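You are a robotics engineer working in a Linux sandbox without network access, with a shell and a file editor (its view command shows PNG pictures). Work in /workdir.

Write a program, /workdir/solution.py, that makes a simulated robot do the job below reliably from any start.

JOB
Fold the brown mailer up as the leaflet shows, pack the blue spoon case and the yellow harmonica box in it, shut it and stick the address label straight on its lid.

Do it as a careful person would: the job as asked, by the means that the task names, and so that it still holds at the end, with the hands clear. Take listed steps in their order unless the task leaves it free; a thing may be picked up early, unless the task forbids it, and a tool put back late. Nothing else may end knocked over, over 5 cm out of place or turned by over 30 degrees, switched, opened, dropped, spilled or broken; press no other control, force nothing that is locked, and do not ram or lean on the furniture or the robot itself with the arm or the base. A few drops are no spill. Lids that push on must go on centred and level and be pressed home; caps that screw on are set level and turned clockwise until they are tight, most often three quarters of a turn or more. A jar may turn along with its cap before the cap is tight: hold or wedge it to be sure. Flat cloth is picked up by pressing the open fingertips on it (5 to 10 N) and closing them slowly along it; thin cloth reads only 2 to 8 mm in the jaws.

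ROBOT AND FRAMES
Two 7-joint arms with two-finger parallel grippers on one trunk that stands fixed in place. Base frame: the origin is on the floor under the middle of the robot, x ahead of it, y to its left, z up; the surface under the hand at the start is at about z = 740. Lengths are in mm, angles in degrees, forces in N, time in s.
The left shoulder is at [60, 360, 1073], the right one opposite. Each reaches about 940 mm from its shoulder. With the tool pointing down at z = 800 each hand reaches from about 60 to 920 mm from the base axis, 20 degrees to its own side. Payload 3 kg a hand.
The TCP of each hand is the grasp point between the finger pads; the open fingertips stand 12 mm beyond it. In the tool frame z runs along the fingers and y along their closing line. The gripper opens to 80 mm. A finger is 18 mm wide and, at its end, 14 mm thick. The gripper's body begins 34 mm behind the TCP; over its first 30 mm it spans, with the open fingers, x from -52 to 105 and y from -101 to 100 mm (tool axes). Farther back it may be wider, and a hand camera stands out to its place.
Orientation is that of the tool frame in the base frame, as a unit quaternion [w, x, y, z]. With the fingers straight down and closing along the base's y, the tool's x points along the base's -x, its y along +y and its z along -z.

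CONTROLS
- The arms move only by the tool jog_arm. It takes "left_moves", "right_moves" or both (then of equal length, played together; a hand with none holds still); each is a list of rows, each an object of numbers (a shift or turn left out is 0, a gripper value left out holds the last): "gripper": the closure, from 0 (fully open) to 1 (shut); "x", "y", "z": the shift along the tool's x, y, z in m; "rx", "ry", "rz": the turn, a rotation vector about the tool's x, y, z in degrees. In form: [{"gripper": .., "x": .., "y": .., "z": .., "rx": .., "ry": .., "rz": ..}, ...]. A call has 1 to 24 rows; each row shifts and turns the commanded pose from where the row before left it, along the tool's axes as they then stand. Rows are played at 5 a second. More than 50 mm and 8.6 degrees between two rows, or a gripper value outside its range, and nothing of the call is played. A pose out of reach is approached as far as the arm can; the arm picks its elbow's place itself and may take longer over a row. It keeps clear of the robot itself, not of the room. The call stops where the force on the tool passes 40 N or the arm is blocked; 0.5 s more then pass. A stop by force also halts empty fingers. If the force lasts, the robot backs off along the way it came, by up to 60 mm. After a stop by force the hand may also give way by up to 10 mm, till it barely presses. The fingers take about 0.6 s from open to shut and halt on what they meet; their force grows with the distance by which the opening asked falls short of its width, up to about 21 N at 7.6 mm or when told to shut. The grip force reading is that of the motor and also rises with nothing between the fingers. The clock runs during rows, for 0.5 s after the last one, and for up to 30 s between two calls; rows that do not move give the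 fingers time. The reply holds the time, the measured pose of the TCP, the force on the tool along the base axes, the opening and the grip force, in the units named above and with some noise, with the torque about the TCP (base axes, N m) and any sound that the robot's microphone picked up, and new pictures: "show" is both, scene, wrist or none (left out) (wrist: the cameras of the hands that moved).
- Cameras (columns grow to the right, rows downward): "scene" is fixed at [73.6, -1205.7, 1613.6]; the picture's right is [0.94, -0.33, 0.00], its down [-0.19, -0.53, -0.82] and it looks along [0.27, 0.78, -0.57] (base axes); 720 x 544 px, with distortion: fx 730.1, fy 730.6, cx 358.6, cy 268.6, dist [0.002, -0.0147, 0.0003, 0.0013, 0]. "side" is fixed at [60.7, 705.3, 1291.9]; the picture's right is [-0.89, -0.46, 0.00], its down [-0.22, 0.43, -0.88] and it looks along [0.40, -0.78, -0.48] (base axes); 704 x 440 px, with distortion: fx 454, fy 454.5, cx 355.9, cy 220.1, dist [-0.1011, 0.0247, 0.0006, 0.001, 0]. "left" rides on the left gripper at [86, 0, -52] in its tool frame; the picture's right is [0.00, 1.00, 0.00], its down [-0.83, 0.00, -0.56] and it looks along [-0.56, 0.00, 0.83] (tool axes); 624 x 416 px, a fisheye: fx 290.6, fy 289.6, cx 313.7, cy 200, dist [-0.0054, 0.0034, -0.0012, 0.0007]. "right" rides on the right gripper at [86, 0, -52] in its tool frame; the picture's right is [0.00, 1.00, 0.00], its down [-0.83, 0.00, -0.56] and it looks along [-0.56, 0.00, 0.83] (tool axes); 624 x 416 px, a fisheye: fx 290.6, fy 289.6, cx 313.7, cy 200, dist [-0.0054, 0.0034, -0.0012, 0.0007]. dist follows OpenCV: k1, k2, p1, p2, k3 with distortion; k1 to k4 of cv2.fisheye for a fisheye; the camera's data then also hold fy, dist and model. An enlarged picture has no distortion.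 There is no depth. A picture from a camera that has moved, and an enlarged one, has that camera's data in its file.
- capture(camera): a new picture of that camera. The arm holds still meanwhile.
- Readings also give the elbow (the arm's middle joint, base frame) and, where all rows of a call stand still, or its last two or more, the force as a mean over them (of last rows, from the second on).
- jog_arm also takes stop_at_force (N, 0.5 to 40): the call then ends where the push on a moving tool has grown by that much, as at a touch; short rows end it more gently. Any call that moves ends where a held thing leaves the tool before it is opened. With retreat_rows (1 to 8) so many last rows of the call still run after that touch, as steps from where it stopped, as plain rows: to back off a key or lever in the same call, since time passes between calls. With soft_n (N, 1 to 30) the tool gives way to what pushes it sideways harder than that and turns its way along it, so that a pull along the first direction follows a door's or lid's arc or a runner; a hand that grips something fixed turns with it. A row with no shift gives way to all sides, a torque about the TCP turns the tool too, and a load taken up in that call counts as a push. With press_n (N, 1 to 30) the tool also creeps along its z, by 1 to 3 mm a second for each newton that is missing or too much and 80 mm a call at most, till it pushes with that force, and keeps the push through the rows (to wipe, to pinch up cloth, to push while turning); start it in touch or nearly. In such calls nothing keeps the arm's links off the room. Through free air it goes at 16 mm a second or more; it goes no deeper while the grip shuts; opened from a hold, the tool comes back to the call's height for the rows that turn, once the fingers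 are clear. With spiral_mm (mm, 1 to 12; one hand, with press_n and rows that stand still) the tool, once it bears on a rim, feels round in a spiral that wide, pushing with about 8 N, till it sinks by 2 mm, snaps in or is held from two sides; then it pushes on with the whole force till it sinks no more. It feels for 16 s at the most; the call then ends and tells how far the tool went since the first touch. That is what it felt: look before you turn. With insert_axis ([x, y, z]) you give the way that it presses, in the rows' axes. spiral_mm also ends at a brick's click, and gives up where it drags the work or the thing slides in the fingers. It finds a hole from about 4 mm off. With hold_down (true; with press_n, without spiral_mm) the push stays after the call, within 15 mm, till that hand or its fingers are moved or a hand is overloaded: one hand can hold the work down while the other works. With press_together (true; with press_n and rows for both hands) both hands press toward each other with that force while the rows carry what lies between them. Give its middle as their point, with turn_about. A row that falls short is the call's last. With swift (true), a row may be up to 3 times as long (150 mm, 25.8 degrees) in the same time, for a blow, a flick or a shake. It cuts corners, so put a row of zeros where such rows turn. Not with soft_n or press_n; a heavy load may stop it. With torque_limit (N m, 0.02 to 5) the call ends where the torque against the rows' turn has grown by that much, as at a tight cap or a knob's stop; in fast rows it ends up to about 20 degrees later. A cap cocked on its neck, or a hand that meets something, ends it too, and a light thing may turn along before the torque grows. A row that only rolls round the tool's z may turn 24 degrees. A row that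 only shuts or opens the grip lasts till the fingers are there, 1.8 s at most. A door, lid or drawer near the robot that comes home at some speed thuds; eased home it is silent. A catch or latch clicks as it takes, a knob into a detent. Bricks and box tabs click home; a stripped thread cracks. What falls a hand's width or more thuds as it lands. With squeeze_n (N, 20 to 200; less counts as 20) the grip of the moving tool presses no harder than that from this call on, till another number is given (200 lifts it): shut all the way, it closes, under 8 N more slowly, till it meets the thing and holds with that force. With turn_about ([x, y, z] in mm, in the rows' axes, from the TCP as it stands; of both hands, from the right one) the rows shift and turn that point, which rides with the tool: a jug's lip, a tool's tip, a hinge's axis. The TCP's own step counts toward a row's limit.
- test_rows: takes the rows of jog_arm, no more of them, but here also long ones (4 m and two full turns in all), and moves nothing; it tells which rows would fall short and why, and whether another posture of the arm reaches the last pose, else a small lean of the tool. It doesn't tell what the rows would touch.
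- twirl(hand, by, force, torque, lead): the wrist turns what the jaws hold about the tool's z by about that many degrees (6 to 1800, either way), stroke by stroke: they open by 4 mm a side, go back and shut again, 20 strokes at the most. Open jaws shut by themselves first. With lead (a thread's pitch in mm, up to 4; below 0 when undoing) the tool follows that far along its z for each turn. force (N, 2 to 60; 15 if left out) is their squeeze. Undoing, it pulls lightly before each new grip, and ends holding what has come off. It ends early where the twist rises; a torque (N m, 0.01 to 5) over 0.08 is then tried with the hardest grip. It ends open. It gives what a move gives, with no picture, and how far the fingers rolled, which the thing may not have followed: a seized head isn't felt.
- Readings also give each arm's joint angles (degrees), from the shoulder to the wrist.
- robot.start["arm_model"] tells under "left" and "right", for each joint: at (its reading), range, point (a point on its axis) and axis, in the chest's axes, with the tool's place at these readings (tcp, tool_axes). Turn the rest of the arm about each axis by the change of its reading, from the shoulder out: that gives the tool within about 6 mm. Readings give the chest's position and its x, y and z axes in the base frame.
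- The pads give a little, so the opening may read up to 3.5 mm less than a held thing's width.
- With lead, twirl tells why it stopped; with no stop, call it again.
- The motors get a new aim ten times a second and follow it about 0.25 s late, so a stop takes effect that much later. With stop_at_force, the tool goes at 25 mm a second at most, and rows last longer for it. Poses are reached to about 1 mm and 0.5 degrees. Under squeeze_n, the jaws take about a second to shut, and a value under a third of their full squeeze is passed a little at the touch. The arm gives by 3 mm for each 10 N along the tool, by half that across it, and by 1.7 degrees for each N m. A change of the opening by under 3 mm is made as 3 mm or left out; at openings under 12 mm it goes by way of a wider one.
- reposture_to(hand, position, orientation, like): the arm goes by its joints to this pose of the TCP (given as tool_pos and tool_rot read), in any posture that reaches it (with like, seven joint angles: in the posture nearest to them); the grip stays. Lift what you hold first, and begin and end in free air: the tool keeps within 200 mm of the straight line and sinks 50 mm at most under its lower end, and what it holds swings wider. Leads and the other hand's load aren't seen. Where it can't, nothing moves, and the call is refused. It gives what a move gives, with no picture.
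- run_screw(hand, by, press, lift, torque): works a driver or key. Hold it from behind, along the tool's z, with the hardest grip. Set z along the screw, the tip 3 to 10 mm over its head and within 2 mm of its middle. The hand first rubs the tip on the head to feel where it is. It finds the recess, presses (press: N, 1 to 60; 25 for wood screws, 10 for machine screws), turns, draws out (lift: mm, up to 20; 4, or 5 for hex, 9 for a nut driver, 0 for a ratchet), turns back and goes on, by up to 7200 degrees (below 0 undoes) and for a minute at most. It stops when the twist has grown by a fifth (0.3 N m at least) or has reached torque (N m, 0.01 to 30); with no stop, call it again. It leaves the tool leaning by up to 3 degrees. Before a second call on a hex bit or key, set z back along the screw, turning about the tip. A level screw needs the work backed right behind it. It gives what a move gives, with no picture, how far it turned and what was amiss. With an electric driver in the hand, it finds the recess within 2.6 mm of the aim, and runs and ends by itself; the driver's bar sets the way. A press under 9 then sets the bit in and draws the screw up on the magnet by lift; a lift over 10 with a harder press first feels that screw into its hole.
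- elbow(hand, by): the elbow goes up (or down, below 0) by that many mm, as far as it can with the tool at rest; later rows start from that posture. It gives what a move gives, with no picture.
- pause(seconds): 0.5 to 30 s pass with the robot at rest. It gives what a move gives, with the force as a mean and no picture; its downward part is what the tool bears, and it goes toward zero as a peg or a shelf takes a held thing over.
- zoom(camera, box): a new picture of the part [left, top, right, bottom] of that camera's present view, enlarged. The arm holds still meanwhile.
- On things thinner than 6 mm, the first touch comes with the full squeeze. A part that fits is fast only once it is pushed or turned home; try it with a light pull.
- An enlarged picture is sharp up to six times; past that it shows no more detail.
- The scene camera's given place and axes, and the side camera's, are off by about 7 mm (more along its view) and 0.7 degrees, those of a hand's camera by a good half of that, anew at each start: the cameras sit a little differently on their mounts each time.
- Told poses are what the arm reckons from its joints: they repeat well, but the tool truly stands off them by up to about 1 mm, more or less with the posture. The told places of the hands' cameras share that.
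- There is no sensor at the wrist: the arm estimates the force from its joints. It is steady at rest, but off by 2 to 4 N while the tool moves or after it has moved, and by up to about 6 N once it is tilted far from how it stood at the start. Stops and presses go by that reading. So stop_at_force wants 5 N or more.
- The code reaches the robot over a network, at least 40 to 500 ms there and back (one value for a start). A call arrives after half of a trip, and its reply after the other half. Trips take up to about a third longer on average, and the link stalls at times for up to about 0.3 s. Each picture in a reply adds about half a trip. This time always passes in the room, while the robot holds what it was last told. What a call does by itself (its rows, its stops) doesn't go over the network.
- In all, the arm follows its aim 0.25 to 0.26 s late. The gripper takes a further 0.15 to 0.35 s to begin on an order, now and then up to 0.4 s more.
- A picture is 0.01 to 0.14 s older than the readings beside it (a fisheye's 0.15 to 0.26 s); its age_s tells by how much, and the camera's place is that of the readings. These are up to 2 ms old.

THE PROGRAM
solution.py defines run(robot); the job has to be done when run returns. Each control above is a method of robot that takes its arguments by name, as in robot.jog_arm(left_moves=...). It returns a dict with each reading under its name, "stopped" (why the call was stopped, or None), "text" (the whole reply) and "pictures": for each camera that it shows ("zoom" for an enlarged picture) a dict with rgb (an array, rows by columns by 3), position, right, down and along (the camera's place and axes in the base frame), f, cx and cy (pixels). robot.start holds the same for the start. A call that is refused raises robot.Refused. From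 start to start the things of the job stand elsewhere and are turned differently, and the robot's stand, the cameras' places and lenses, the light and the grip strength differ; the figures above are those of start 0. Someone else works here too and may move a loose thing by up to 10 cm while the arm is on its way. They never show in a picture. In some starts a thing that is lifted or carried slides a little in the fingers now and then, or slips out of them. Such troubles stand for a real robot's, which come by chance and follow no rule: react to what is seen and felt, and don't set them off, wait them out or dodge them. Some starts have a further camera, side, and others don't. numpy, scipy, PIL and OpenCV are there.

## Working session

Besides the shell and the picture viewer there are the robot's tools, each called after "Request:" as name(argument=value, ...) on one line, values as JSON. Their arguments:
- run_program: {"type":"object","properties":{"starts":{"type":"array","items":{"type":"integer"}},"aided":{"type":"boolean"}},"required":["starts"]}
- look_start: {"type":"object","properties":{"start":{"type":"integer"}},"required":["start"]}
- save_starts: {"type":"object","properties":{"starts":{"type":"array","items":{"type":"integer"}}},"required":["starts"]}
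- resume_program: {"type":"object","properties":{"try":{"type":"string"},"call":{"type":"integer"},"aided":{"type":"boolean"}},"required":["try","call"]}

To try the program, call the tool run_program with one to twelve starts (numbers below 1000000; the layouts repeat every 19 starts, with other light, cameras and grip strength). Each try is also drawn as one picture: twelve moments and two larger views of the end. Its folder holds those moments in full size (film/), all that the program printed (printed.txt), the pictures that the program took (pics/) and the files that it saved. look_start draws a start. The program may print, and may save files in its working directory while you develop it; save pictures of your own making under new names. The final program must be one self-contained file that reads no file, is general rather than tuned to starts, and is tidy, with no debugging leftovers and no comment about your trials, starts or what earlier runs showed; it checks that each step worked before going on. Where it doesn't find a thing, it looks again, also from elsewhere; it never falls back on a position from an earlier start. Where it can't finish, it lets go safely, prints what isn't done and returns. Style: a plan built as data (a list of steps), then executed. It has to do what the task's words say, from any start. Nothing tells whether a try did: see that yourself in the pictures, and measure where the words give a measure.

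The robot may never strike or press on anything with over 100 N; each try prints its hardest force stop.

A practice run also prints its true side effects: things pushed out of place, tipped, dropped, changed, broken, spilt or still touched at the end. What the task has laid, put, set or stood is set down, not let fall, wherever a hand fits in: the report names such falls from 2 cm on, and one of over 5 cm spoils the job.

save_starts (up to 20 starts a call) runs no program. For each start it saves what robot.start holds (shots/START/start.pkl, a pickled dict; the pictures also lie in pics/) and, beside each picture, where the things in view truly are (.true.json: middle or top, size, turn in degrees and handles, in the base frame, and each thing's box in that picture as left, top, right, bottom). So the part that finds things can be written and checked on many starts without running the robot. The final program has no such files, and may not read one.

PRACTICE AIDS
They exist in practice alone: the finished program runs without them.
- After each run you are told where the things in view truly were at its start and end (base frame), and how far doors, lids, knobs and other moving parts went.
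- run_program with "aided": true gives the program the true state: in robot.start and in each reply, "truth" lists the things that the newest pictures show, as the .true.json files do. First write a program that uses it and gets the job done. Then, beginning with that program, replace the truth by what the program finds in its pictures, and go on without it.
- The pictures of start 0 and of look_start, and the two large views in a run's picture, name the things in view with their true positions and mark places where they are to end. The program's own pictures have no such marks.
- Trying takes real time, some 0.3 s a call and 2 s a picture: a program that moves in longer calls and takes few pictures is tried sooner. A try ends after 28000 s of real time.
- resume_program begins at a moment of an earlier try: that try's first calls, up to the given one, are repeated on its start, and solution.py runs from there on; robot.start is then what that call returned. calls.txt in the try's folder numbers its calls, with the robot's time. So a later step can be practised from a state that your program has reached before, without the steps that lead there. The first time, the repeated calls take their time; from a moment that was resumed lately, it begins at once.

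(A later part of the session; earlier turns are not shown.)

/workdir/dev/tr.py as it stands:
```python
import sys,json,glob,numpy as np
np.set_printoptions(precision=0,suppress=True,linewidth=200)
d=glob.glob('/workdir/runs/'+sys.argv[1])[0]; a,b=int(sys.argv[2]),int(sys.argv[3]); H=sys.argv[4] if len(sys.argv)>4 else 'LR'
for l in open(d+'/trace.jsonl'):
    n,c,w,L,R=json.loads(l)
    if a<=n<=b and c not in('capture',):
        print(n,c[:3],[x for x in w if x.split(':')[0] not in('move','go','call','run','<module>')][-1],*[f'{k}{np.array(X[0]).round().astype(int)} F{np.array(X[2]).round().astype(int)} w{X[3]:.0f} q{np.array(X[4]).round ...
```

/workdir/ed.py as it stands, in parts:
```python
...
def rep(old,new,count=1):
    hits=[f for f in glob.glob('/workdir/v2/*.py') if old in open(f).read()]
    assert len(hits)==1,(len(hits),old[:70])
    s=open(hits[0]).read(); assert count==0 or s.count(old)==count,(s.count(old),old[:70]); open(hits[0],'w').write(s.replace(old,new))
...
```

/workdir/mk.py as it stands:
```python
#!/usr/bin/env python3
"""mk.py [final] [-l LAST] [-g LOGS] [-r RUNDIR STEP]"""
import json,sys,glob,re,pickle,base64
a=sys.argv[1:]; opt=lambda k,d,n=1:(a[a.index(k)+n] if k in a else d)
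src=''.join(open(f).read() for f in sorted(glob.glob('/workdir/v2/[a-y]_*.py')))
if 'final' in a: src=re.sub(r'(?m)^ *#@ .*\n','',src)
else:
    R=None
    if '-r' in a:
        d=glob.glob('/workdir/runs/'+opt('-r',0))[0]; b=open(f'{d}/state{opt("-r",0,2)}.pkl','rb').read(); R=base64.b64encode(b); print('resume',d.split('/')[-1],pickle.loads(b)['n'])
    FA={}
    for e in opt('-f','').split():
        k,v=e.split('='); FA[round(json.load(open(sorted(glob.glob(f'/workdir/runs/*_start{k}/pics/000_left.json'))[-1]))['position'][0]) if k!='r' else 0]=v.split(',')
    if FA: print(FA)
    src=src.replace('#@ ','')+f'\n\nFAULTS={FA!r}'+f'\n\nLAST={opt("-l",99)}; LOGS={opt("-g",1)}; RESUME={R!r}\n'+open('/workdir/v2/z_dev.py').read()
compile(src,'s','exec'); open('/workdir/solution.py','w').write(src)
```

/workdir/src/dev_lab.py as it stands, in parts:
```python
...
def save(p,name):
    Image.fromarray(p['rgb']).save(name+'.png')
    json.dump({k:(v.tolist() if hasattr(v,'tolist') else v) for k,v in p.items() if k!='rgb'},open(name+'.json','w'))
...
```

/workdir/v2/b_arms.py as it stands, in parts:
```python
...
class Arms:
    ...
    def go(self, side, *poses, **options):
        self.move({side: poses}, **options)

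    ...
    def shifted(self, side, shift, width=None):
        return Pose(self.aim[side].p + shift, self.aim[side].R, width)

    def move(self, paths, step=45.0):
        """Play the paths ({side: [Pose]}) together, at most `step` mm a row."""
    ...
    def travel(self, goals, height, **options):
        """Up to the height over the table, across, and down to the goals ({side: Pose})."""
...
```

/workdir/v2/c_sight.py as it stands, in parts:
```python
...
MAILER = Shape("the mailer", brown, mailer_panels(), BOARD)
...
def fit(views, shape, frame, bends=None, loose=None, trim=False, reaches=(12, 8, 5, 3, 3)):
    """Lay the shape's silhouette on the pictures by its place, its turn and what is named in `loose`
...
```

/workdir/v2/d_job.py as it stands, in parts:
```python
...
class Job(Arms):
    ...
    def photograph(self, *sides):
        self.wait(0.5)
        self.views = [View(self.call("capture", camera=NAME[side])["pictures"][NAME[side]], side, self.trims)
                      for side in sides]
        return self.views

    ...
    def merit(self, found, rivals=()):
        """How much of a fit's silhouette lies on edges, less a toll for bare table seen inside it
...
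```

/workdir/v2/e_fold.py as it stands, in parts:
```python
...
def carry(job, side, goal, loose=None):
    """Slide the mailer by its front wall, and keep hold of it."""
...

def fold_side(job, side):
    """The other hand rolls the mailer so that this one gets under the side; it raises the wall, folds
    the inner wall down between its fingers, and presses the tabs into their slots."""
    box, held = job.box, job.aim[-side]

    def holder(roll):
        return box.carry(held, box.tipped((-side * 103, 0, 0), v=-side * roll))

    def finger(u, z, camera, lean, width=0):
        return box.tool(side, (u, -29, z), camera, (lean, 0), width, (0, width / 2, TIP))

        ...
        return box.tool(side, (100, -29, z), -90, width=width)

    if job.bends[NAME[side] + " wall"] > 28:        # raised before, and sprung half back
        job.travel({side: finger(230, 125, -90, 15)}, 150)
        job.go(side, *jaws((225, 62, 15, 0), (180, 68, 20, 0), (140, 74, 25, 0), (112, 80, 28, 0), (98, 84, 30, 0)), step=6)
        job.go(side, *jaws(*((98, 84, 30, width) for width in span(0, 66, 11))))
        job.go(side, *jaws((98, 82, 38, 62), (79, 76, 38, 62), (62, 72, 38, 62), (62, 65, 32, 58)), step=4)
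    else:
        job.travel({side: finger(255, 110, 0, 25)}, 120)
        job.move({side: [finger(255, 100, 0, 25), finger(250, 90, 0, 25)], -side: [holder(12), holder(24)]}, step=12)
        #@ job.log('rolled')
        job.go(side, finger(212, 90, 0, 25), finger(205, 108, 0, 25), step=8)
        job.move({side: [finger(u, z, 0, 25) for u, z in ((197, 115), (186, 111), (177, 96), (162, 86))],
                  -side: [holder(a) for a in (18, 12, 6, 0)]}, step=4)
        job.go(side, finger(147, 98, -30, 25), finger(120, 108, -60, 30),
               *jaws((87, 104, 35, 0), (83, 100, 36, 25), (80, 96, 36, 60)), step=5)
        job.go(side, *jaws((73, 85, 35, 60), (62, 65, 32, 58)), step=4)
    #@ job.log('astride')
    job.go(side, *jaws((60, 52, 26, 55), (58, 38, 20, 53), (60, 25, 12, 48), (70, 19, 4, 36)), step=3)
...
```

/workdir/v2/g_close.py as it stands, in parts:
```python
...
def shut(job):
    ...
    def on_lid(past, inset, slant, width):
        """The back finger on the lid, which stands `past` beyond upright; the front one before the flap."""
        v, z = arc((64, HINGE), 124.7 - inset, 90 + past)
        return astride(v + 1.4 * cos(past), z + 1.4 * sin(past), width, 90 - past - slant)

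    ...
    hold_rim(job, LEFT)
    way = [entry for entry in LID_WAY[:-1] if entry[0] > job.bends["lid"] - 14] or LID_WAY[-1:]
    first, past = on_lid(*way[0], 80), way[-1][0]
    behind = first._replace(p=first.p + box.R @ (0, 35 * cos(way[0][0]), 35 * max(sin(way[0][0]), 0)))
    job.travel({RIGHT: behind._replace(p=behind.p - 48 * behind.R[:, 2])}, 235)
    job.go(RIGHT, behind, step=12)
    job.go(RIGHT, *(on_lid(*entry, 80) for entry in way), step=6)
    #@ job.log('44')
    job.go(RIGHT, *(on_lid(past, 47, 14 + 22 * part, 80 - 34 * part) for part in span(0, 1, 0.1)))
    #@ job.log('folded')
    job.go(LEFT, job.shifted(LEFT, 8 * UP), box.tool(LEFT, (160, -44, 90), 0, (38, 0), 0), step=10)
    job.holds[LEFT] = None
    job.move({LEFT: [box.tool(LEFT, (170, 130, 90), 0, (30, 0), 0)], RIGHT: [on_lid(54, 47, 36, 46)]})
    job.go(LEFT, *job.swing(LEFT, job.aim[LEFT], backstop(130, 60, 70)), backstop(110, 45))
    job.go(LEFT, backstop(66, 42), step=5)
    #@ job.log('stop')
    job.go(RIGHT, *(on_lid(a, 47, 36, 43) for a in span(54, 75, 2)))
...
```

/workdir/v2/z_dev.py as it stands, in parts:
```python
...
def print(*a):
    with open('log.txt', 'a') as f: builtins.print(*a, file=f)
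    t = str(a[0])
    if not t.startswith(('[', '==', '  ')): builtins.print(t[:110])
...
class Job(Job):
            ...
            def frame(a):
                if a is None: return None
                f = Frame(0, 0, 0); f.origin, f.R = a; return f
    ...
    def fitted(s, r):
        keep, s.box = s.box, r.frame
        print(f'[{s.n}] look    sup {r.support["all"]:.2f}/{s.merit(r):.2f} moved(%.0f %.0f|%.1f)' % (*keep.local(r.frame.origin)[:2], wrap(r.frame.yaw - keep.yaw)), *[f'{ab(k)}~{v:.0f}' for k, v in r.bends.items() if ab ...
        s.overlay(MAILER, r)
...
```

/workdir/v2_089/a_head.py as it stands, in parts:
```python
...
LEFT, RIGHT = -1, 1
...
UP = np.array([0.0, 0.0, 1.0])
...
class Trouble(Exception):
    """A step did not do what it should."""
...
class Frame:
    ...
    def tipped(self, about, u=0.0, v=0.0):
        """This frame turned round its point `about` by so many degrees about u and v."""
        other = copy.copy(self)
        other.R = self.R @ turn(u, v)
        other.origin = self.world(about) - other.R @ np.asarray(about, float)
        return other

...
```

```bash
cd /workdir; for s in 69 70 71 72 73 74 75 77 79 80; do echo "## $s"; sed 's/ q[-0-9,]*//g' runs/093_start$s/log.txt | awk '/^== 16 /{f=1} /^== 17 /{f=0} f' | grep -E '\] (44|folded|FAILED)' | cut -c1-200; done
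```

```text
## 69
[357] 44      L(-98 -42 77)F(2 1 8)w0 R(13 -15 149)F(2 3 7)w80 box(1 1 1|0|0) lid=42 tuck=54
[358] folded  L(-99 -42 77)F(-0 1 8)w0 R(11 -10 133)F(-1 -2 5)w46 box(2 2 1|-1|0) linne=89 ltop=90 lid=47 tuck=109
## 70
[380] 44      L(-98 -44 77)F(-2 0 8)w0 R(13 -17 148)F(2 2 -1)w80 box(3 2 1|1|0) lid=44 tuck=63
[381] folded  L(-98 -43 77)F(-1 1 7)w0 R(12 -10 133)F(1 -2 4)w46 box(2 6 1|3|0) lid=49 tuck=100
## 71
[364] 44      L(-102 -43 75)F(-2 -0 5)w0 R(12 -16 148)F(-1 1 3)w80 box(2 2 1|-0|0) lid=44 tuck=63
[365] FAILED  L(-102 -43 76)F(-2 -1 -0)w0 R(12 -12 137)F(2 -1 4)w50 box(3 3 1|-0|0) tuck=90
[379] 44      L(-102 -44 76)F(-2 -1 9)w0 R(12 -17 148)F(0 1 1)w80 box(1 1 1|0|0) lid=44
[380] folded  L(-102 -43 76)F(-1 1 6)w0 R(11 -11 133)F(1 -3 5)w47 box(-0 5 1|2|0) lid=48 tuck=102
## 72
[360] 44      L(-100 -43 77)F(0 0 9)w0 R(12 -17 149)F(1 2 2)w80 box(2 2 1|0|0) lid=44 tuck=64
[361] folded  L(-100 -43 77)F(1 2 8)w0 R(11 -10 133)F(0 -0 3)w46 box(1 4 1|1|0) lid=47 tuck=103
## 73
[383] 44      L(-99 -42 77)F(1 -2 8)w0 R(12 -17 148)F(1 1 -0)w80 box(2 2 1|-0|0) tuck=64 lid=44
[384] FAILED  L(-99 -42 78)F(1 -1 -1)w0 R(12 -12 136)F(3 -1 3)w47 box(2 4 1|1|0) tuck=97 lid=46
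[399] 44      L(-102 -44 77)F(1 -1 11)w0 R(13 -16 148)F(1 1 1)w80 box(0 2 1|0|0) lid=43
[400] folded  L(-103 -44 77)F(0 1 8)w0 R(12 -10 133)F(1 -3 3)w47 box(0 4 1|1|0) rtop=88 tuck=106 lid=47
## 74
[383] 44      L(-101 -45 77)F(-1 0 8)w0 R(12 -17 148)F(0 -0 1)w80 box(1 2 1|-1|0) lid=44 tuck=63
[384] folded  L(-101 -45 77)F(-1 1 6)w0 R(12 -11 133)F(-0 -4 6)w46 box(1 3 1|0|0) lid=48 tuck=106
## 75
[359] 44      L(-103 -44 76)F(-2 -0 9)w0 R(13 -17 149)F(2 3 3)w80 box(1 2 1|1|0) lid=44 tuck=63
[360] folded  L(-102 -44 76)F(-1 -0 9)w0 R(12 -10 133)F(2 -1 3)w47 box(1 7 1|3|0) lid=48 tuck=100
## 77
[453] 44      L(-101 -44 77)F(1 -1 12)w0 R(13 -16 148)F(-1 3 4)w80 box(3 1 1|-0|0) tuck=63 lid=43
[454] folded  L(-101 -44 77)F(1 0 10)w0 R(12 -10 133)F(0 -4 4)w46 box(1 5 1|2|0) tuck=105 lid=48
## 79
[365] 44      L(-104 -43 76)F(-3 4 6)w0 R(12 -17 149)F(0 0 1)w80 box(-0 2 1|0|0) lid=44 tuck=63
[366] FAILED  L(-104 -43 77)F(-3 3 2)w10 R(12 -14 140)F(2 0 1)w57 box(1 3 1|0|0) tuck=71
[381] 44      L(-102 -43 78)F(-1 2 12)w0 R(13 -17 149)F(0 -1 2)w80 box(-0 1 1|0|0) lid=44
[382] folded  L(-102 -43 77)F(-1 3 12)w0 R(11 -10 134)F(2 -4 5)w46 box(-2 4 1|2|0) lid=47 tuck=102
## 80
[387] 44      L(-100 -43 77)F(2 -1 9)w0 R(13 -17 148)F(-1 -1 -0)w80 box(1 2 1|-0|0) tuck=63 lid=45
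[388] folded  L(-100 -43 77)F(2 1 10)w0 R(12 -10 134)F(1 -6 3)w46 box(1 3 1|1|0) tuck=106 lid=47
```

```bash
cd /workdir; for s in 69 70 71 72 73 74 75 76 77 78 79 80; do echo "## $s"; sed 's/ q[-0-9,]*//g' runs/093_start$s/log.txt | awk '/^== 7 /{f=1} /^== 8 /{f=0} f' | grep -E '\] (rolled|astride|240|FAILED)' | head -3 | cut -c7-200; done
```

```text
## 69
rolled  L(-116 24 37)F(0 1 2)w3 R(255 -29 102)F(2 2 -1)w0 box(-7 2 42|2|23) lwall=23
astride L(-101 24 40)F(-0 1 1)w3 R(92 -29 62)F(3 1 2)w57 box(1 3 2|2|0) rinne=13 rtop=73 rwall=90 lwall=9
240     L(-101 24 40)F(-3 2 0)w3 R(88 -29 32)F(5 -1 4)w36 box(0 3 2|2|0) rinne=48 rtop=99
## 70
rolled  L(-115 24 38)F(-1 1 1)w3 R(255 -28 101)F(3 -0 -0)w0 box(-6 4 43|2|23) ltop=2 lwall=22
astride L(-99 24 39)F(-2 2 -1)w3 R(93 -29 61)F(2 -0 3)w57 box(2 2 2|-0|0) rtop=73 rwall=90 rinne=12 lwall=8
240     L(-99 24 39)F(-1 2 -3)w3 R(88 -28 31)F(2 0 4)w36 box(1 1 2|-0|0) rtop=99 rinne=47
## 71
rolled  L(-115 25 37)F(1 0 1)w3 R(255 -29 101)F(-0 1 1)w0 box(-5 6 44|2|23) ltop=1 lwall=22
astride L(-100 25 38)F(-1 1 0)w3 R(93 -29 61)F(0 -0 4)w58 box(-3 -5 1|-4|0) rtop=74 rinne=11 rwall=90 lbear=93 lwall=8
240     L(-99 25 38)F(3 -2 0)w3 R(87 -28 30)F(-2 1 2)w36 box(-1 -3 2|-3|0) rtop=99 rinne=51
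## 72
rolled  L(-115 23 38)F(1 -1 2)w3 R(254 -29 102)F(1 1 1)w0 box(-8 2 43|1|23) fron=87 lwall=22 ltop=1
astride L(-100 24 40)F(-2 -0 -0)w3 R(92 -30 62)F(1 0 2)w57 box(2 4 1|2|0) rwall=90 rtop=74 rinne=11 lwall=8
240     L(-101 25 39)F(-4 2 -2)w3 R(88 -31 32)F(4 -1 2)w36 box(0 3 1|1|0) rtop=99 rinne=46
## 73
rolled  L(-116 24 36)F(2 -0 2)w3 R(255 -28 101)F(1 1 0)w0 box(-7 5 43|3|23) lwall=23
astride L(-100 25 38)F(-1 -1 2)w3 R(93 -28 61)F(3 1 3)w57 box(2 5 2|2|0) rinne=13 rtop=73 rwall=90 lwall=9
240     L(-101 25 38)F(-1 -1 0)w3 R(89 -29 30)F(-1 0 1)w37 box(1 4 2|1|0) rinne=48 rtop=99
## 74
rolled  L(-114 24 37)F(-1 -1 1)w3 R(255 -28 102)F(-1 -3 1)w0 box(-7 2 42|1|23) lwall=22
astride L(-99 24 38)F(-1 -1 1)w3 R(93 -28 61)F(3 -1 2)w57 box(-2 -2 1|-2|0) rwall=90 rtop=73 rinne=11 lwall=8
240     L(-99 24 38)F(-0 -0 1)w3 R(88 -28 32)F(-1 0 3)w36 box(-1 -1 1|-1|0) rtop=98 rinne=49
## 75
rolled  L(-115 24 37)F(1 -1 5)w3 R(255 -29 101)F(1 1 1)w0 box(-7 3 42|1|23) lwall=23
astride L(-100 25 39)F(-2 -1 3)w3 R(93 -29 61)F(2 1 4)w57 box(1 3 1|-0|0) rtop=73 rwall=90 rinne=12 lwall=9
240     L(-100 25 39)F(-0 -1 2)w3 R(89 -29 31)F(0 0 3)w36 box(1 2 1|-0|0) rtop=99 rinne=48
## 76
rolled  L(-114 24 37)F(0 1 0)w3 R(256 -30 102)F(3 0 -2)w0 box(-3 6 42|4|22) lbear=85 back=72 lwall=20 ltop=2
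astride L(-99 25 37)F(-3 2 -1)w3 R(94 -30 61)F(4 1 3)w57 box(4 5 2|3|0) rfear=108 lwall=7 rwall=92 rtop=46 rbear=99 rinne=43
FAILED  L(-102 26 37)F(-7 4 2)w3 R(88 -28 51)F(6 -5 10)w43 box(-0 5 1|2|0) lbear=89 rfear=97 rtop=18 rbear=92 rinne=103
## 77
rolled  L(-115 21 36)F(1 -0 1)w3 R(255 -31 101)F(1 -1 0)w0 box(-6 2 42|2|23) lwall=23
astride L(-100 22 38)F(-3 0 3)w3 R(93 -30 61)F(2 -2 5)w57 box(3 4 1|3|0) rinne=12 rtop=75 rwall=90 rfear=90 lwall=8
240     L(-101 22 38)F(-3 2 1)w3 R(88 -31 32)F(3 -1 6)w37 box(0 1 1|1|0) rinne=48 rtop=97
## 78
rolled  L(-116 25 36)F(-1 0 0)w3 R(255 -28 102)F(0 -1 0)w0 box(-8 4 42|2|23) lwall=23
astride L(-100 26 38)F(0 0 2)w3 R(94 -28 61)F(0 1 2)w57 box(3 7 1|3|0) lwall=9 rwall=90 rtop=73 rinne=13
240     L(-101 26 38)F(-2 1 2)w3 R(90 -28 30)F(4 -1 1)w35 box(1 6 1|2|0) rtop=99 rinne=49
## 79
rolled  L(-116 25 38)F(-1 4 5)w2 R(255 -30 101)F(1 1 2)w0 box(-9 1 42|0|23) lwall=23 fron=87
astride L(-101 26 40)F(-3 2 4)w2 R(93 -29 61)F(2 0 3)w57 box(-1 4 1|1|0) rwall=90 rtop=73 rinne=12 lwall=9
240     L(-101 26 40)F(0 4 2)w2 R(89 -28 31)F(1 0 3)w36 box(-1 3 2|1|0) rtop=99 rinne=48
## 80
rolled  L(-115 23 37)F(0 1 2)w3 R(255 -29 101)F(0 -1 0)w0 box(-7 3 42|2|23) lwall=22
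astride L(-99 24 39)F(-1 2 1)w3 R(93 -29 61)F(1 -2 1)w57 box(3 5 1|3|0) rwall=90 lwall=8 rtop=74 rinne=13
240     L(-100 24 39)F(-4 2 2)w3 R(89 -30 31)F(2 -2 1)w36 box(1 4 1|2|0) rtop=99 rinne=47
```

```bash
cd /workdir; ls runs/093_start76/pics | sed -n 60,100p | tr '\n' ' '; sed -n 182,200p runs/093_start76/calls.txt | tr '\n' ';'; python3 dev/tr.py 093_start76 181 198 L;  python3 dev/tr.py 093_start75 150 215 L | grep -E 'take_ear|fold_side' | head -8; cat dev/mont.py dev/crop.py
```

```text
247_right.png 257_left.json 257_left.png 268_right.json 268_right.png 286_left.json 286_left.png 287_right.json 287_right.png 295_left.json 295_left.png 307_right.json 307_right.png 182 327.7 s jog_arm;183 330.1 s jog_arm;184 331.3 s jog_arm;185 334.7 s jog_arm;186 336.1 s jog_arm;187 337.0 s jog_arm;188 338.8 s jog_arm;189 340.9 s jog_arm;190 342.0 s pause;191 342.1 s capture;192 344.6 s jog_arm;193 346.0 s jog_arm;194 348.1 s jog_arm;195 351.9 s jog_arm;196 357.3 s jog_arm;197 359.9 s jog_arm;198 362.9 s jog_arm;199 364.6 s jog_arm;200 367.8 s jog_arm;182 jog travel:255 L[554 100 850] F[0 2 0] w36 q[15 38 10 97 8 78 21]
183 jog take_ear:992 L[590 101 796] F[-1 2 0] w36 q[15 48 9 86 6 78 20]
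184 jog grip:186 L[590 101 796] F[-1 2 0] w3 q[15 48 9 86 6 78 20]
185 jog take_ear:995 L[548 100 779] F[0 0 5] w3 q[41 31 -13 133 -14 4 45]
186 jog grip:186 L[548 100 779] F[0 0 5] w3 q[41 31 -13 133 -14 4 45]
187 jog release:875 L[548 100 779] F[0 1 5] w3 q[41 31 -13 133 -14 4 45]
188 jog release:877 L[548 100 780] F[1 0 3] w3 q[41 31 -13 133 -14 4 45]
189 jog travel:255 L[548 100 780] F[0 1 4] w3 q[41 31 -13 133 -14 4 45]
190 pau wait:160 L[548 100 780] F[0 0 4] w3 q[41 31 -13 133 -14 4 45]
192 jog travel:255 L[548 100 780] F[1 0 3] w3 q[41 31 -13 133 -14 4 45]
193 jog fold_side:1025 L[548 115 777] F[1 0 0] w3 q[-7 37 25 138 -19 -14 34]
194 jog fold_side:1027 L[548 116 776] F[2 2 0] w3 q[-7 37 25 138 -19 -13 34]
195 jog fold_side:1028 L[549 100 778] F[0 2 -1] w3 q[42 31 -14 133 -11 4 43]
196 jog fold_side:1030 L[548 100 778] F[0 1 0] w3 q[42 31 -14 133 -11 4 43]
197 jog fold_side:1032 L[549 100 777] F[2 3 -1] w3 q[42 31 -14 133 -11 4 43]
198 jog fold_side:1034 L[550 103 777] F[4 7 2] w3 q[42 32 -14 133 -11 3 43]
160 jog take_ear:992 L[584 69 797] F[1 0 0] w36 q[14 49 14 86 3 76 24]
162 jog take_ear:995 L[544 68 779] F[-4 -1 3] w3 q[40 32 -10 130 -23 7 54]
171 jog fold_side:1025 L[544 84 777] F[-1 -1 5] w3 q[2 37 20 135 -25 -14 44]
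172 jog fold_side:1027 L[544 85 777] F[-1 -1 6] w3 q[2 37 19 135 -25 -14 44]
173 jog fold_side:1028 L[544 70 779] F[-2 2 4] w3 q[42 32 -11 130 -19 6 52]
174 jog fold_side:1030 L[544 69 779] F[-1 2 4] w3 q[42 32 -12 130 -19 6 52]
175 jog fold_side:1032 L[544 69 779] F[-1 2 3] w3 q[42 32 -12 130 -19 6 52]
176 jog fold_side:1034 L[544 70 779] F[0 0 2] w3 q[42 32 -12 130 -19 6 51]
import os; os.path.exists("/tmp/v.png") and os.remove("/tmp/v.png")
import sys,cv2,numpy as np
def mont(files,out,cols=2,w=700,label=True):
    ims=[]
    for f in files:
        im=cv2.imread(f)
        if im is None: continue
        h=int(im.shape[0]*w/im.shape[1]); im=cv2.resize(im,(w,h),interpolation=cv2.INTER_AREA if w<im.shape[1] else cv2.INTER_CUBIC)
        if label:
            t=f.split('/')[-1][:-4]; cv2.putText(im,t,(4,16),0,.55,(0,0,0),3); cv2.putText(im,t,(4,16),0,.55,(0,255,255),1)
        ims.append(im)
    rows=[]
    for i in range(0,len(ims),cols):
        r=ims[i:i+cols]; H=max(x.shape[0] for x in r); row=np.zeros((H,w*cols,3),np.uint8)
        for j,x in enumerate(r): row[:x.shape[0],j*w:(j+1)*w]=x
        rows.append(row)
    cv2.imwrite(out,np.vstack(rows))
if __name__=='__main__':
    mont(sys.argv[3:],'/tmp/v.png',int(sys.argv[1]),int(sys.argv[2]))
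import sys,json,glob,numpy as np,cv2
from PIL import Image
# crop.py RUN camera first last [half] [x y z]
d=glob.glob('/workdir/runs/'+sys.argv[1])[0]; cam=sys.argv[2]; a,b=int(sys.argv[3]),int(sys.argv[4]); h=int(sys.argv[5]) if len(sys.argv)>5 else 110
P=np.array([float(x) for x in sys.argv[6:9]]) if len(sys.argv)>6 else np.array([480,-40,850.])
fs=sorted(glob.glob(f'{d}/pics/*_{cam}.png'))[a:b if b else None]; ims=[]
for f in fs:
    j=json.load(open(f[:-3]+'json')); q=P-j['position']; x,y,z=[q@j[k] for k in('right','down','along')]; c=(j['cx']+j['f']*x/z,j['cy']+j['f']*y/z)
    im=np.array(Image.open(f).convert('RGB').crop((int(c[0]-h),int(c[1]-h),int(c[0]+h),int(c[1]+h))).resize((440,440),Image.LANCZOS)); cv2.putText(im,f.split('/')[-1][:3],(4,16),0,.55,(255,0,0),2); ims.append(im)
while len(ims)%4: ims.append(ims[0]*0)
Image.fromarray(np.vstack([np.hstack(ims[i:i+4]) for i in range(0,len(ims),4)])).save('/tmp/v.png')
```

```bash
cd /workdir; sed 's/ q[-0-9,]*//g' runs/093_start76/log.txt | awk '/^== 5 /{f=1} /^== 7 /{f=0} f' | cut -c1-200; ls runs/093_start76/film; python3 dev/mont.py 2 600 runs/093_start76/fit181l.jpg runs/093_start76/fit191r.jpg runs/093_start76/fit209l.jpg runs/093_start76/fit228r.jpg
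```

```text
== 5 turn in the right ears (call 128, 219 s) 
      site [524.   0.] blocked 0
[132] pinch   L(-75 -64 47)F(-2 0 -1)w3 R(140 17 242)F(1 2 -2)w80 box(-1 -0 2|0|0) fron=90
      via [425.2 -76.5] -89 [524.9 -87.9] [524.   0.] cost 56 instead of 181
[137] look    sup 0.61/0.61 moved(-2 0|0.5) back~49 lid~1 | box(1 -0 2|-0|0) 
[141] ear     L(-74 -63 47)F(-1 1 -1)w3 R(70 57 45)F(2 1 2)w0 box(-0 1 2|-0|0) back=46 rbear=155
[146] ear     L(-74 -63 47)F(-2 1 -1)w3 R(70 -31 47)F(2 2 -1)w0 box(1 -0 2|-0|0) rfear=156 back=49 rbear=89
[151] look    sup 0.64/0.63 moved(-0 0|0.1) back~46 lid~2 | box(1 -0 2|-1|0) rfear=89
      shows right back ear 0.95 of 2305
      shows right front ear 0.97 of 1181
== 6 turn in the left ears (call 151, 269 s) 
      site [524.   0.] blocked 0
[158] pinch   L(-202 -30 142)F(-2 1 -1)w40 R(76 -64 47)F(2 1 1)w3 box(1 -1 2|-1|0) 
[163] look    sup 0.74/0.74 moved(2 -0|-0.1) back~47 lid~1 | box(-1 -1 2|-0|0) 
[167] ear     L(-68 58 45)F(-2 -2 0)w0 R(74 -64 47)F(1 1 0)w3 box(-1 0 2|-0|0) lbear=156
[172] ear     L(-70 -31 47)F(-1 1 -0)w0 R(75 -64 47)F(1 1 1)w3 box(-1 -1 2|-0|0) lbear=89 lfear=156
[177] look    sup 0.73/0.73 moved(-0 -0|-0.0) | box(-1 -1 2|-0|0) lfear=89
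      shows left back ear 0.95 of 2354
      shows left front ear 0.93 of 1180
00_0s.png
01_26s.png
02_53s.png
03_78s.png
04_101s.png
05_130s.png
06_174s.png
07_219s.png
08_276s.png
09_346s.png
10_430s.png
11_516s.png
```

View /tmp/v.png

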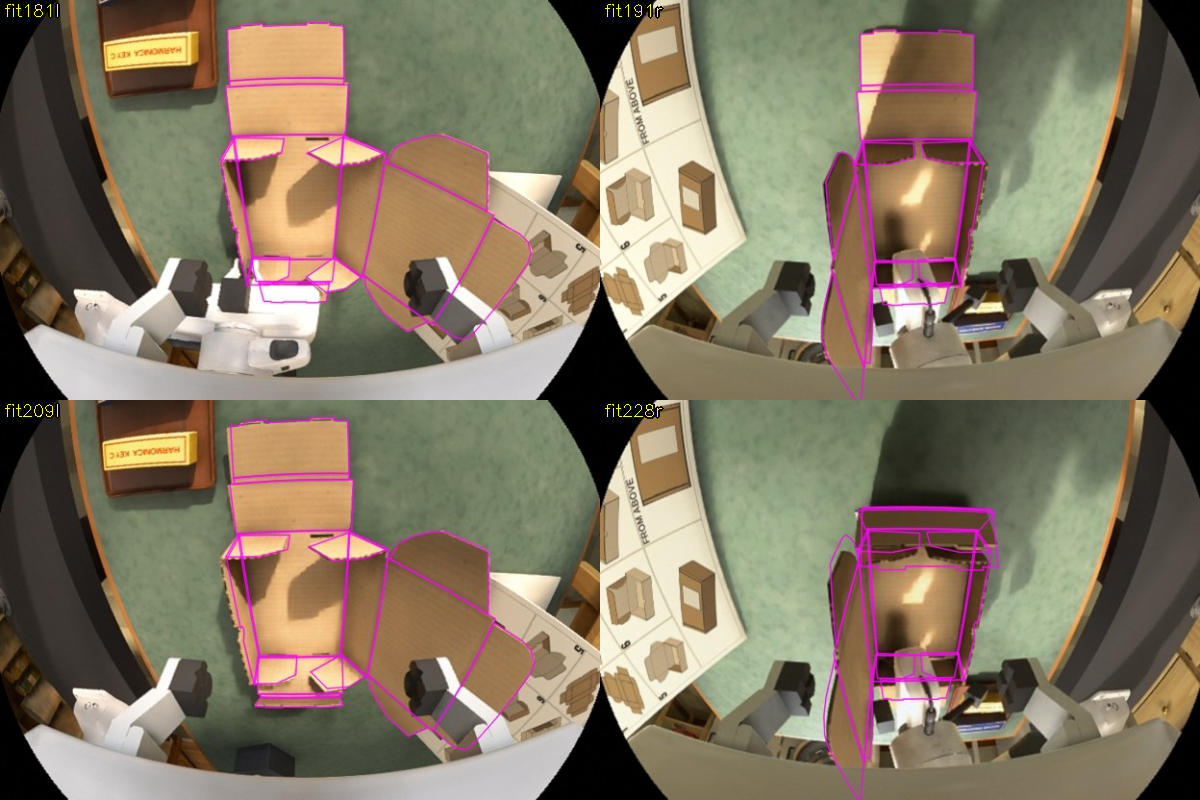

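```bash
cd /workdir; python3 -c "
from PIL import Image
im=Image.open('runs/093_start76/film/09_346s.png'); print(im.size)
w,h=im.size; im.crop((int(w*.25),int(h*.15),int(w*.8),int(h*.75))).resize((900,int(900*.6*h/(.55*w))),Image.LANCZOS).save('/tmp/v.png')"
```

```text
(640, 400)
```

View /tmp/v.png

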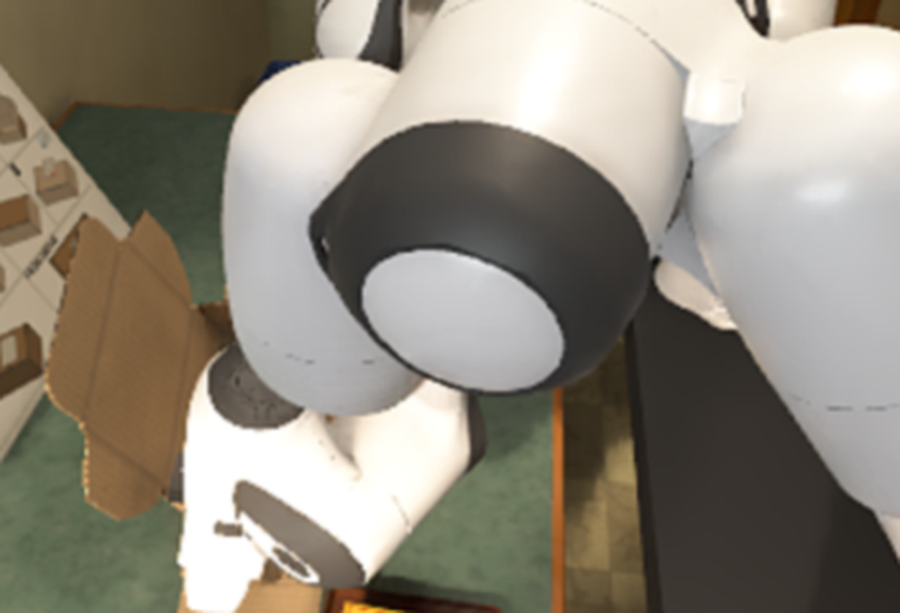

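```bash
cd /workdir; cat v2/c_sight.py; cat dev/hyp.py
```

```text
# ---------------------------------------------------------------- shapes

Panel = namedtuple("Panel", "outline parent point axis", defaults=(None, None, None))


class Shape:
    """Flat panels joined by creases. They stand out in `tint`."""

    def __init__(self, name, tint, panels, thickness=0.0):
        self.name, self.tint, self.thickness = name, tint, thickness
        self.panels = {key: panel._replace(outline=self.dotted(panel.outline)) for key, panel in panels.items()}
        self.owner = np.concatenate([[key] * len(panel.outline) for key, panel in self.panels.items()])

    @staticmethod
    def dotted(corners):
        corners = np.array(corners, float)
        sides = zip(corners, np.roll(corners, -1, 0))
        return np.array([a + (b - a) * t for a, b in sides for t in span(0, 1, 5 / np.linalg.norm(b - a))[:-1]])

    def loops(self, frame, bends, eye):
        """Each panel's outline in the room, on the face that is turned toward the eye."""
        placed, loops = {None: (frame.R, frame.origin)}, []
        for key, panel in self.panels.items():
            R, shift = placed[panel.parent]
            if bends.get(key):
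                bend = turn(*np.multiply(panel.axis, bends[key]))
                R, shift = R @ bend, shift + R @ (panel.point - bend @ panel.point)
            placed[key] = R, shift
            loop = panel.outline @ R.T + shift
            loops.append(loop + R[:, 2] * math.copysign(self.thickness / 2, (eye - loop[0]) @ R[:, 2]))
        return loops


def oblong(u0, u1, v0, v1):
    return [(u0, v0), (u1, v0), (u1, v1), (u0, v1)]


def mailer_panels():
    def across(outline, parent, v):
        return Panel([(a, b, BOARD / 2) for a, b in outline], parent, (0, v, BOARD / 2), (np.sign(v), 0, 0))

    def along(side, outline, parent, u):
        return Panel([(side * a, b, BOARD / 2) for a, b in outline], parent, (side * u, 0, BOARD / 2), (0, -side, 0))

    notch = [(10 * cos(a), 10 * sin(a) - 123) for a in (180, 135, 90, 45, 0)]
    corner = [(88, 247.7), (88, 278), (85, 288.5), (77, 296.5), (66, 299.2)]
    ear = [(100, 66), (160, 66), (160, 104.3), (133, 120.5), (100, 121)]
    tab = [(169.1, 61), (226, 59), (226, 45), (229, 45), (229, 22), (226, 22)]
    wing = [(92, 240.2), (142, 222.2), (142, 182), (138, 169.5), (126.3, 150), (112, 133), (92, 126)]
    panels = {
        "base": across(oblong(-103.3, 103.3, -64, 64), None, 64),
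        "front": across([(-100, -123), *notch, (100, -123), (100, -64), (-100, -64)], "base", -64),
        "back": across(oblong(-100, 100, 64, 123), "base", 64),
        "lid": across(oblong(-92, 92, 123, 247.7), "back", 123),
        "tuck": across(corner + [(-a, b) for a, b in corner[::-1]], "lid", 247.7)}
    for side, name in NAME.items():
        panels.update({
            name + " front ear": along(side, [(a, -b) for a, b in ear], "front", 100),
            name + " back ear": along(side, ear, "back", 100),
            name + " wall": along(side, oblong(103.3, 162.3, -66, 66), "base", 103.3),
            name + " top": along(side, oblong(162.3, 169.1, -61, 61), name + " wall", 162.3),
            name + " inner": along(side, tab + [(a, -b) for a, b in tab[::-1]], name + " top", 169.1),
            name + " wing": along(side, wing, "lid", 92)})
    return panels


def block(name, tint, length, width, height=0.0, rounding=0.0):
    u, v = length / 2 - rounding, width / 2 - rounding
    plan = oblong(-u, u, -v, v)
    faces = {"top": Panel([(u, v, height) for u, v in plan])}
    for k in range(4 if height else 0):
        a, b = plan[k - 1], plan[k]
        faces[f"side {k}"] = Panel([(*a, 0), (*b, 0), (*b, height), (*a, height)])
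    shape = Shape(name, tint, faces)
    shape.width, shape.height = width, height
    return shape


def brown(red, green, blue):
    return np.clip(190 * (red - 0.85 * green) / (green + 40), 0, 60)


def navy(red, green, blue):
    """Blue, and the gilt border next to it."""
    body = np.clip(blue - red, 0, 25)
    gilt = 2 * np.minimum(green - 0.72 * red, red - green + 10)
    return np.clip(gilt, body, cv2.dilate(body, np.ones((9, 9), np.uint8)))


def yellow(red, green, blue):
    return np.maximum(green - 0.7 * blue, 0)


def white(red, green, blue):
    return blue


MAILER = Shape("the mailer", brown, mailer_panels(), BOARD)
SPOON_CASE = block("the spoon case", navy, 120, 42, 22, rounding=1)
HARMONICA_BOX = block("the harmonica box", yellow, 110, 34, 24)
LABEL = block("the label", white, 66, 95)


# ---------------------------------------------------------------- sight

Fit = namedtuple("Fit", "frame bends support")


class View:
    """One picture of a hand's fisheye; `trims` holds each camera's offset from its told place."""

    def __init__(self, picture, side, trims):
        self.lens, self.side, self.trims = picture, side, trims
        self.rgb = cv2.GaussianBlur(np.asarray(picture["rgb"], np.float32), (0, 0), 0.6)
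        self.axes = np.column_stack([picture[key] for key in ("right", "down", "along")])
        self.eye = np.array(picture["position"], float)

    def pixels(self, points):
        trim = self.trims[self.side]
        x, y, z = np.moveaxis(((points - self.eye) @ self.axes - trim[:3]) @ turn(*trim[3:]), -1, 0)
        off = np.hypot(x, y) + 1e-9
        angle = np.minimum(np.arctan2(off, z), 1.6)
        scale = angle * np.polyval([*self.lens["dist"][::-1], 1], angle ** 2) / off
        return np.stack([self.lens["cx"] + self.lens["f"] * x * scale,
                         self.lens["cy"] + self.lens["fy"] * y * scale], -1)

    @staticmethod
    def sample(image, pixels):
        pixels = pixels.astype(np.float32)
        return cv2.remap(image, pixels[..., 0], pixels[..., 1], cv2.INTER_LINEAR, borderValue=(np.nan,) * 3)

    def tinted(self, shape):
        """The picture in the shape's tint, with print and creases smoothed away."""
        return cv2.morphologyEx(shape.tint(*cv2.split(self.rgb)), cv2.MORPH_CLOSE, np.ones((7, 7), np.uint8))

    def surfaces(self, mailer):
        """1 where the picture shows card, -1 where it shows the table, whose colour is taken beside the mailer."""
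        red, green, blue = np.moveaxis(cv2.GaussianBlur(self.rgb, (0, 0), 1.0) + 4, -1, 0)
        warmth, chill = np.log(red / green), np.log(blue / green)
        beside = cv2.dilate(mailer, np.ones((31, 31))) > cv2.dilate(mailer, np.ones((9, 9)))
        if not beside.any():
            return 0 * mailer
        warmth, chill = warmth - np.percentile(warmth[beside], 35), chill - np.median(chill[beside])
        burnt = red > 0.92 * np.percentile(red, 99.8)
        table = (warmth < 0.07) & (chill < 0.2) & ~burnt
        card = (burnt | (warmth > 0.17)) & (warmth < 0.6) & (chill < 0.1)
        return np.float32(card) - table

    def face(self, frame, margin):
        """The print on the frame's plane, a pixel to the mm, as large as the label and a margin round it."""
        u, v = np.meshgrid(np.arange(-33 - margin, 34 + margin), np.arange(-47 - margin, 48 + margin))
        grey = np.nan_to_num(self.sample(self.rgb[..., 1], self.pixels(frame.world(np.dstack([u, v, 0 * u])))))
        return cv2.GaussianBlur(grey, (0, 0), 1) / (cv2.GaussianBlur(grey, (0, 0), 5) + 1)

    def cover(self, loops):
        mask = np.zeros(self.rgb.shape[:2], np.uint8)
        for loop in loops:
            cv2.fillPoly(mask, [np.round(self.pixels(loop) * 8).astype(np.int32)], 1, shift=3)
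        return mask.astype(np.float32)

    def edges(self, shape, frame, bends, reach):
        """For the shape's silhouette: its points' numbers, their normals, and the edge seen near each."""
        loops = shape.loops(frame, bends, self.eye)
        rings = [self.pixels(loop) for loop in loops]
        spots = np.concatenate(rings)
        normals = np.concatenate([np.roll(ring, 1, 0) - np.roll(ring, -1, 0) for ring in rings])[:, ::-1] * (1, -1)
        normals /= np.linalg.norm(normals, axis=1, keepdims=True) + 1e-9
        line = lambda steps: spots[:, None] + normals[:, None] * np.reshape(steps, (1, -1, 1))
        covered = self.sample(self.cover(loops), line([-5, -2.5, 2.5, 5])) @ np.array([0.25, 0.25, -0.25, -0.25])
        normals *= np.sign(np.nan_to_num(covered))[:, None]
        steps = np.arange(-reach - 2, reach + 2.1, 0.5)
        profile = self.sample(self.tinted(shape), line(steps))
        drop = np.nan_to_num(profile[:, :-6] - profile[:, 6:])
        peak = np.clip(drop.argmax(1), 1, drop.shape[1] - 2)
        before, top, after = (drop[np.arange(len(drop)), peak + k] for k in (-1, 0, 1))
        found = steps[peak + 3] + 0.25 * (after - before) / np.maximum(2 * top - before - after, 1e-3)
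        found[(top < 7) | (top < np.maximum(before, after))] = np.nan
        chosen = np.flatnonzero(np.abs(covered) > 0.45)
        return chosen, normals[chosen], (spots + normals * found[:, None])[chosen]


def fit(views, shape, frame, bends=None, loose=None, trim=False, reaches=(12, 8, 5, 3, 3)):
    """Lay the shape's silhouette on the pictures by its place, its turn and what is named in `loose`
    (bends, or "z" for its height, each with its spread); with `trim`, also by the cameras' offsets."""
    bends, loose = bends or {}, loose or {}
    spread = np.array([30, 30, 10, 1, *loose.values(), *([3, 3, 3, 0.4, 0.4, 0.4] * 2 if trim else [])], float)

    def posed(x):
        change = dict(zip(loose, x[4:]))
        if trim:
            views[0].trims.update({LEFT: x[-12:-6], RIGHT: x[-6:]})
        return (frame.at(x[0], x[1], change.get("z", 0), x[2]),
                {key: bends.get(key, 0) + change.get(key, 0) for key in shape.panels})

    def misses(x):
        place = posed(x)
        return np.concatenate([((seen - view.pixels(np.concatenate(shape.loops(*place, view.eye))[chosen]))
                                * normals).sum(1) - x[3] for view, (chosen, normals, seen) in zip(views, edges)])

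    x = np.zeros(len(spread))
    for reach in reaches:
        edges = [view.edges(shape, *posed(x), reach) for view in views]
        soft = reach / 4
        x = least_squares(lambda x: np.r_[soft * np.arctan(np.nan_to_num(misses(x)) / soft), x / spread],
                          x, x_scale=spread, max_nfev=8).x
    hits = np.abs(np.nan_to_num(misses(x), nan=9)) < 1.5
    owners = np.concatenate([shape.owner[chosen] for chosen, _, _ in edges])
    support = {key: hits[owners == key].mean() for key in shape.panels if (owners == key).sum() >= 5}
    return Fit(*posed(x), {**support, "all": hits.sum() / max(len(hits), 30)})


def nearby(view, shape, frame, bends):
    """The place within 12 cm of the frame at which the shape's silhouette stands out most."""
    chosen, normals, _ = view.edges(shape, frame, bends, 2)
    points = frame.local(np.concatenate(shape.loops(frame, bends, view.eye))[chosen])
    image, astride = view.tinted(shape), normals[:, None] * [[-5], [5]]

    def contrast(place):
        return np.nansum(view.sample(image, view.pixels(place.world(points))[:, None] + astride) @ np.float32([1, -1]))

    shifts = span(-120, 120, 6)
    return max((frame.at(u, v, 0, yaw) for u, v, yaw in itertools.product(shifts, shifts, span(-18, 18, 6))),
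               key=contrast)


def recognise(view, face, frame):
    """The frame near the given one, and in its plane, where the picture shows this face; or None."""
    scores = {yaw: cv2.matchTemplate(view.face(frame.at(0, 0, 0, yaw), 25), face, cv2.TM_CCOEFF_NORMED)
              for yaw in span(-30, 30, 1)}
    yaw = max(scores, key=lambda yaw: scores[yaw].max())
    _, score, _, corner = cv2.minMaxLoc(scores[yaw])
    shift = np.array(corner) - np.array(scores[yaw].shape[::-1]) // 2
    #@ print('      face %.2f' % score, shift, yaw)
    return frame.at(0, 0, 0, yaw).at(*shift) if score > 0.45 else None


CELL = 4.0
GRID = np.stack(np.meshgrid(np.arange(140, 1000, CELL), np.arange(-760, 640, CELL)), -1)
REACH = {side: (GRID[..., 0] > 250) & (GRID[..., 0] < 770) & (side * GRID[..., 1] < -60) for side in NAME}


def plan_view(view, image, z):
    """The image as it falls on the level plane z above the table, over GRID."""
    return view.sample(image, view.pixels(np.dstack([GRID, np.full(GRID.shape[:2], TABLE + z)])))


def footprint(outlines):
    """The cells of GRID under the outlines."""
    mask = np.zeros(GRID.shape[:2], np.uint8)
    for outline in outlines:
        cv2.fillPoly(mask, [np.round((outline[:, :2] - GRID[0, 0]) / CELL).astype(np.int32)], 1)
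    return mask > 0


def stencil(outlines, radius):
    """The outlines (x, y about the middle) drawn in cells."""
    half = math.ceil(radius / CELL)
    mask = np.zeros((2 * half + 1,) * 2, np.uint8)
    for outline in outlines:
        cv2.fillPoly(mask, [np.round((outline[:, :2] / CELL + half) * 8).astype(np.int32)], 1, shift=3)
    return mask


def candidates(views, shape, z, period, allowed=True):
    """For each view, the two places on the plane z where the shape's outline stands out most; best first."""
    flat = shape.loops(Frame(0, 0, 0), {}, UP * 2000)
    radius = np.linalg.norm(np.concatenate(flat)[:, :2], axis=1).max() + 5 * CELL
    top = np.concatenate(flat)[:, 2].max() - TABLE
    kernels = {}
    for yaw in np.arange(0, period, 6.0):
        inside = stencil([loop @ turn(z=yaw).T for loop in flat], radius)
        rim = inside - cv2.erode(inside, np.ones((9, 9), np.uint8))
        ring = cv2.dilate(inside, np.ones((7, 7), np.uint8)) - inside
        kernels[yaw] = np.float32(rim / rim.sum() - ring / ring.sum())
    found = []
    for view in views:
        image = plan_view(view, view.tinted(shape), z + top)
        seen = np.isfinite(image)
        image[~seen] = np.nanmedian(image)
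        scores = np.array([cv2.filter2D(image, -1, kernel) * (seen & allowed) for kernel in kernels.values()])
        for _ in range(2):
            k, row, column = np.unravel_index(scores.argmax(), scores.shape)
            found.append((scores.max(), Frame(*GRID[row, column], list(kernels)[k], z), view))
            scores[:, np.linalg.norm(GRID - GRID[row, column], axis=-1) < radius] = 0
    return [(frame, view) for _, frame, view in sorted(found, key=lambda entry: -entry[0])]


"""choice among hypotheses on saved looks: old and new merit against the truth"""
import sys; __name__='x'; sys.argv=sys.argv[:1]
exec(open('/workdir/dev/bench.py').read())
import multiprocessing as mp
class J(Job):
    def __init__(s): pass
def one(c):
    f,d,T,b,stage=c; j=J(); j.views=[View(l,s,d['trims']) for l,s in d['views']]
    loose=PLAN[min(stage,16)].loose; spreads={k:8 if np.ndim(v) else v for k,v in loose.items()}; doubts={k:v for k,v in loose.items() if np.ndim(v)}
    fits=[fit(j.views,MAILER,T.at(3,-3,0,1),{**d['bends'],**dict(zip(doubts,a))},spreads) for a in zip(*doubts.values())]
    key={3:'back',4:'back',7:'right wall',8:'left wall'}.get(stage,'lid')
    old=max(fits,key=j.merit); new=max(fits,key=lambda o:j.merit(o,fits))
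    err=lambda r:abs(r.bends[key]-b.get(key,0))
    return stage,f[14:],b.get(key,0),old.bends[key],new.bends[key],j.merit(new,fits)-max([j.merit(o,fits) for o in fits if abs(o.bends[key]-new.bends[key])>15] or [0])
def step(f):
    n=int(f[-7:-4]); k=[int(a) for a,c in re.findall(r'== (\d+) .*call (\d+)',open(f[:f.rindex('/')]+'/log.txt').read()) if int(c)<n]; return k[-1]
C=[(*c[:4],step(c[0])) for c in cases('/workdir/runs/091*/fit*.pkl')]; C=[c for c in C if c[4] in(3,4,7,8,9,15,16,17)]
d=pickle.load(open('/workdir/runs/091_start61/fit380.pkl','rb')); t=d['truth']['brown mailer']; C.append(('/workdir/runs/091_start61/fit380.pkl',d,Frame(*t['centre'][:2],t['yaw']),dict(lid=8),16))
import __main__; __main__.one=one; one.__module__='__main__'; one.__qualname__='one'
def idx(i): return one(C[i])
__main__.idx=idx; idx.__module__='__main__'
R=mp.Pool(8).map(idx,range(len(C))); print(R[-1])
for st in sorted({r[0] for r in R}):
    S=[r for r in R if r[0]==st]; print(st,len(S),'old wrong',sum(abs(r[2]-r[3])>12 for r in S),'new wrong',sum(abs(r[2]-r[4])>12 for r in S),'margin',np.percentile([r[5] for r in S],[0,10,50]))
    for r in [r for r in S if abs(r[2]-r[4])>12][:5]: print('    ',r[1],np.array(r[2:]))
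```

```bash
cd /workdir; cp -r v2 v2_093; cat ed.py; cat > /tmp/e.py <<'EOF'
exec(open('/workdir/ed.py').read())
rep('''    def holder(roll):
        return box.carry(held, box.tipped((-side * 103, 0, 0), v=-side * roll))
''','''    def rolled(roll):
        return box.tipped((-side * 103, 0, 0), v=-side * roll)

    def holder(roll):
        return box.carry(held, rolled(roll))
''')
rep('''        job.travel({side: finger(255, 110, 0, 25)}, 120)
        job.move({side: [finger(255, 100, 0, 25), finger(250, 90, 0, 25)], -side: [holder(12), holder(24)]}, step=12)
''','''        job.go(-side, holder(12), holder(24), step=12)
        if job.holds[-side] == "ear" and back_sags(job, side, rolled(23)):
            job.go(-side, holder(12), holder(0), step=12)
            raise Trouble("the back ear has slipped in the jaws")
        job.travel({side: finger(255, 110, 0, 25)}, 170)
        job.go(side, finger(250, 90, 0, 25), step=12)
''')
rep('''def fold_side(job, side):
''','''def back_sags(job, side, frame):
    """Whether the back wall leans farther back than at the last look, now that the mailer stands in this frame."""
    views, before = job.photograph(side), job.bends["back"]
    fits = [fit(views, MAILER, frame, {**job.bends, "left wall": 22, "back": before - sag}, {"back": 8})
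            for sag in (0, 10, 22, 35)]
    #@ job.fitted(max(fits, key=lambda one: job.merit(one, fits))); print('      sags', before, *['%.0f:%.2f' % (f.bends['back'], job.merit(f, fits)) for f in fits])
    return max(fits, key=lambda one: job.merit(one, fits)).bends["back"] < before - 7


def fold_side(job, side):
''')
rep('''    job.go(RIGHT, *(on_lid(past, 47, 14 + 22 * part''','''    job.go(LEFT, job.shifted(LEFT, 3.5 * UP), step=2)
    job.go(RIGHT, *(on_lid(past, 47, 14 + 22 * part''')
EOF
python3 /tmp/e.py && ./mk.py -g 1 -l 7 -r 093_start76 7
```

```text
import glob
def rep(old,new,count=1):
    hits=[f for f in glob.glob('/workdir/v2/*.py') if old in open(f).read()]
    assert len(hits)==1,(len(hits),old[:70])
    s=open(hits[0]).read(); assert count==0 or s.count(old)==count,(s.count(old),old[:70]); open(hits[0],'w').write(s.replace(old,new))
def cut(start,end,new):
    hits=[f for f in glob.glob('/workdir/v2/*.py') if start in open(f).read()]
    assert len(hits)==1,(len(hits),start[:70])
    s=open(hits[0]).read(); a=s.index(start); b=s.index(end,a+1) if end else len(s); open(hits[0],'w').write(s[:a]+new+s[b:])
resume 093_start76 177
```

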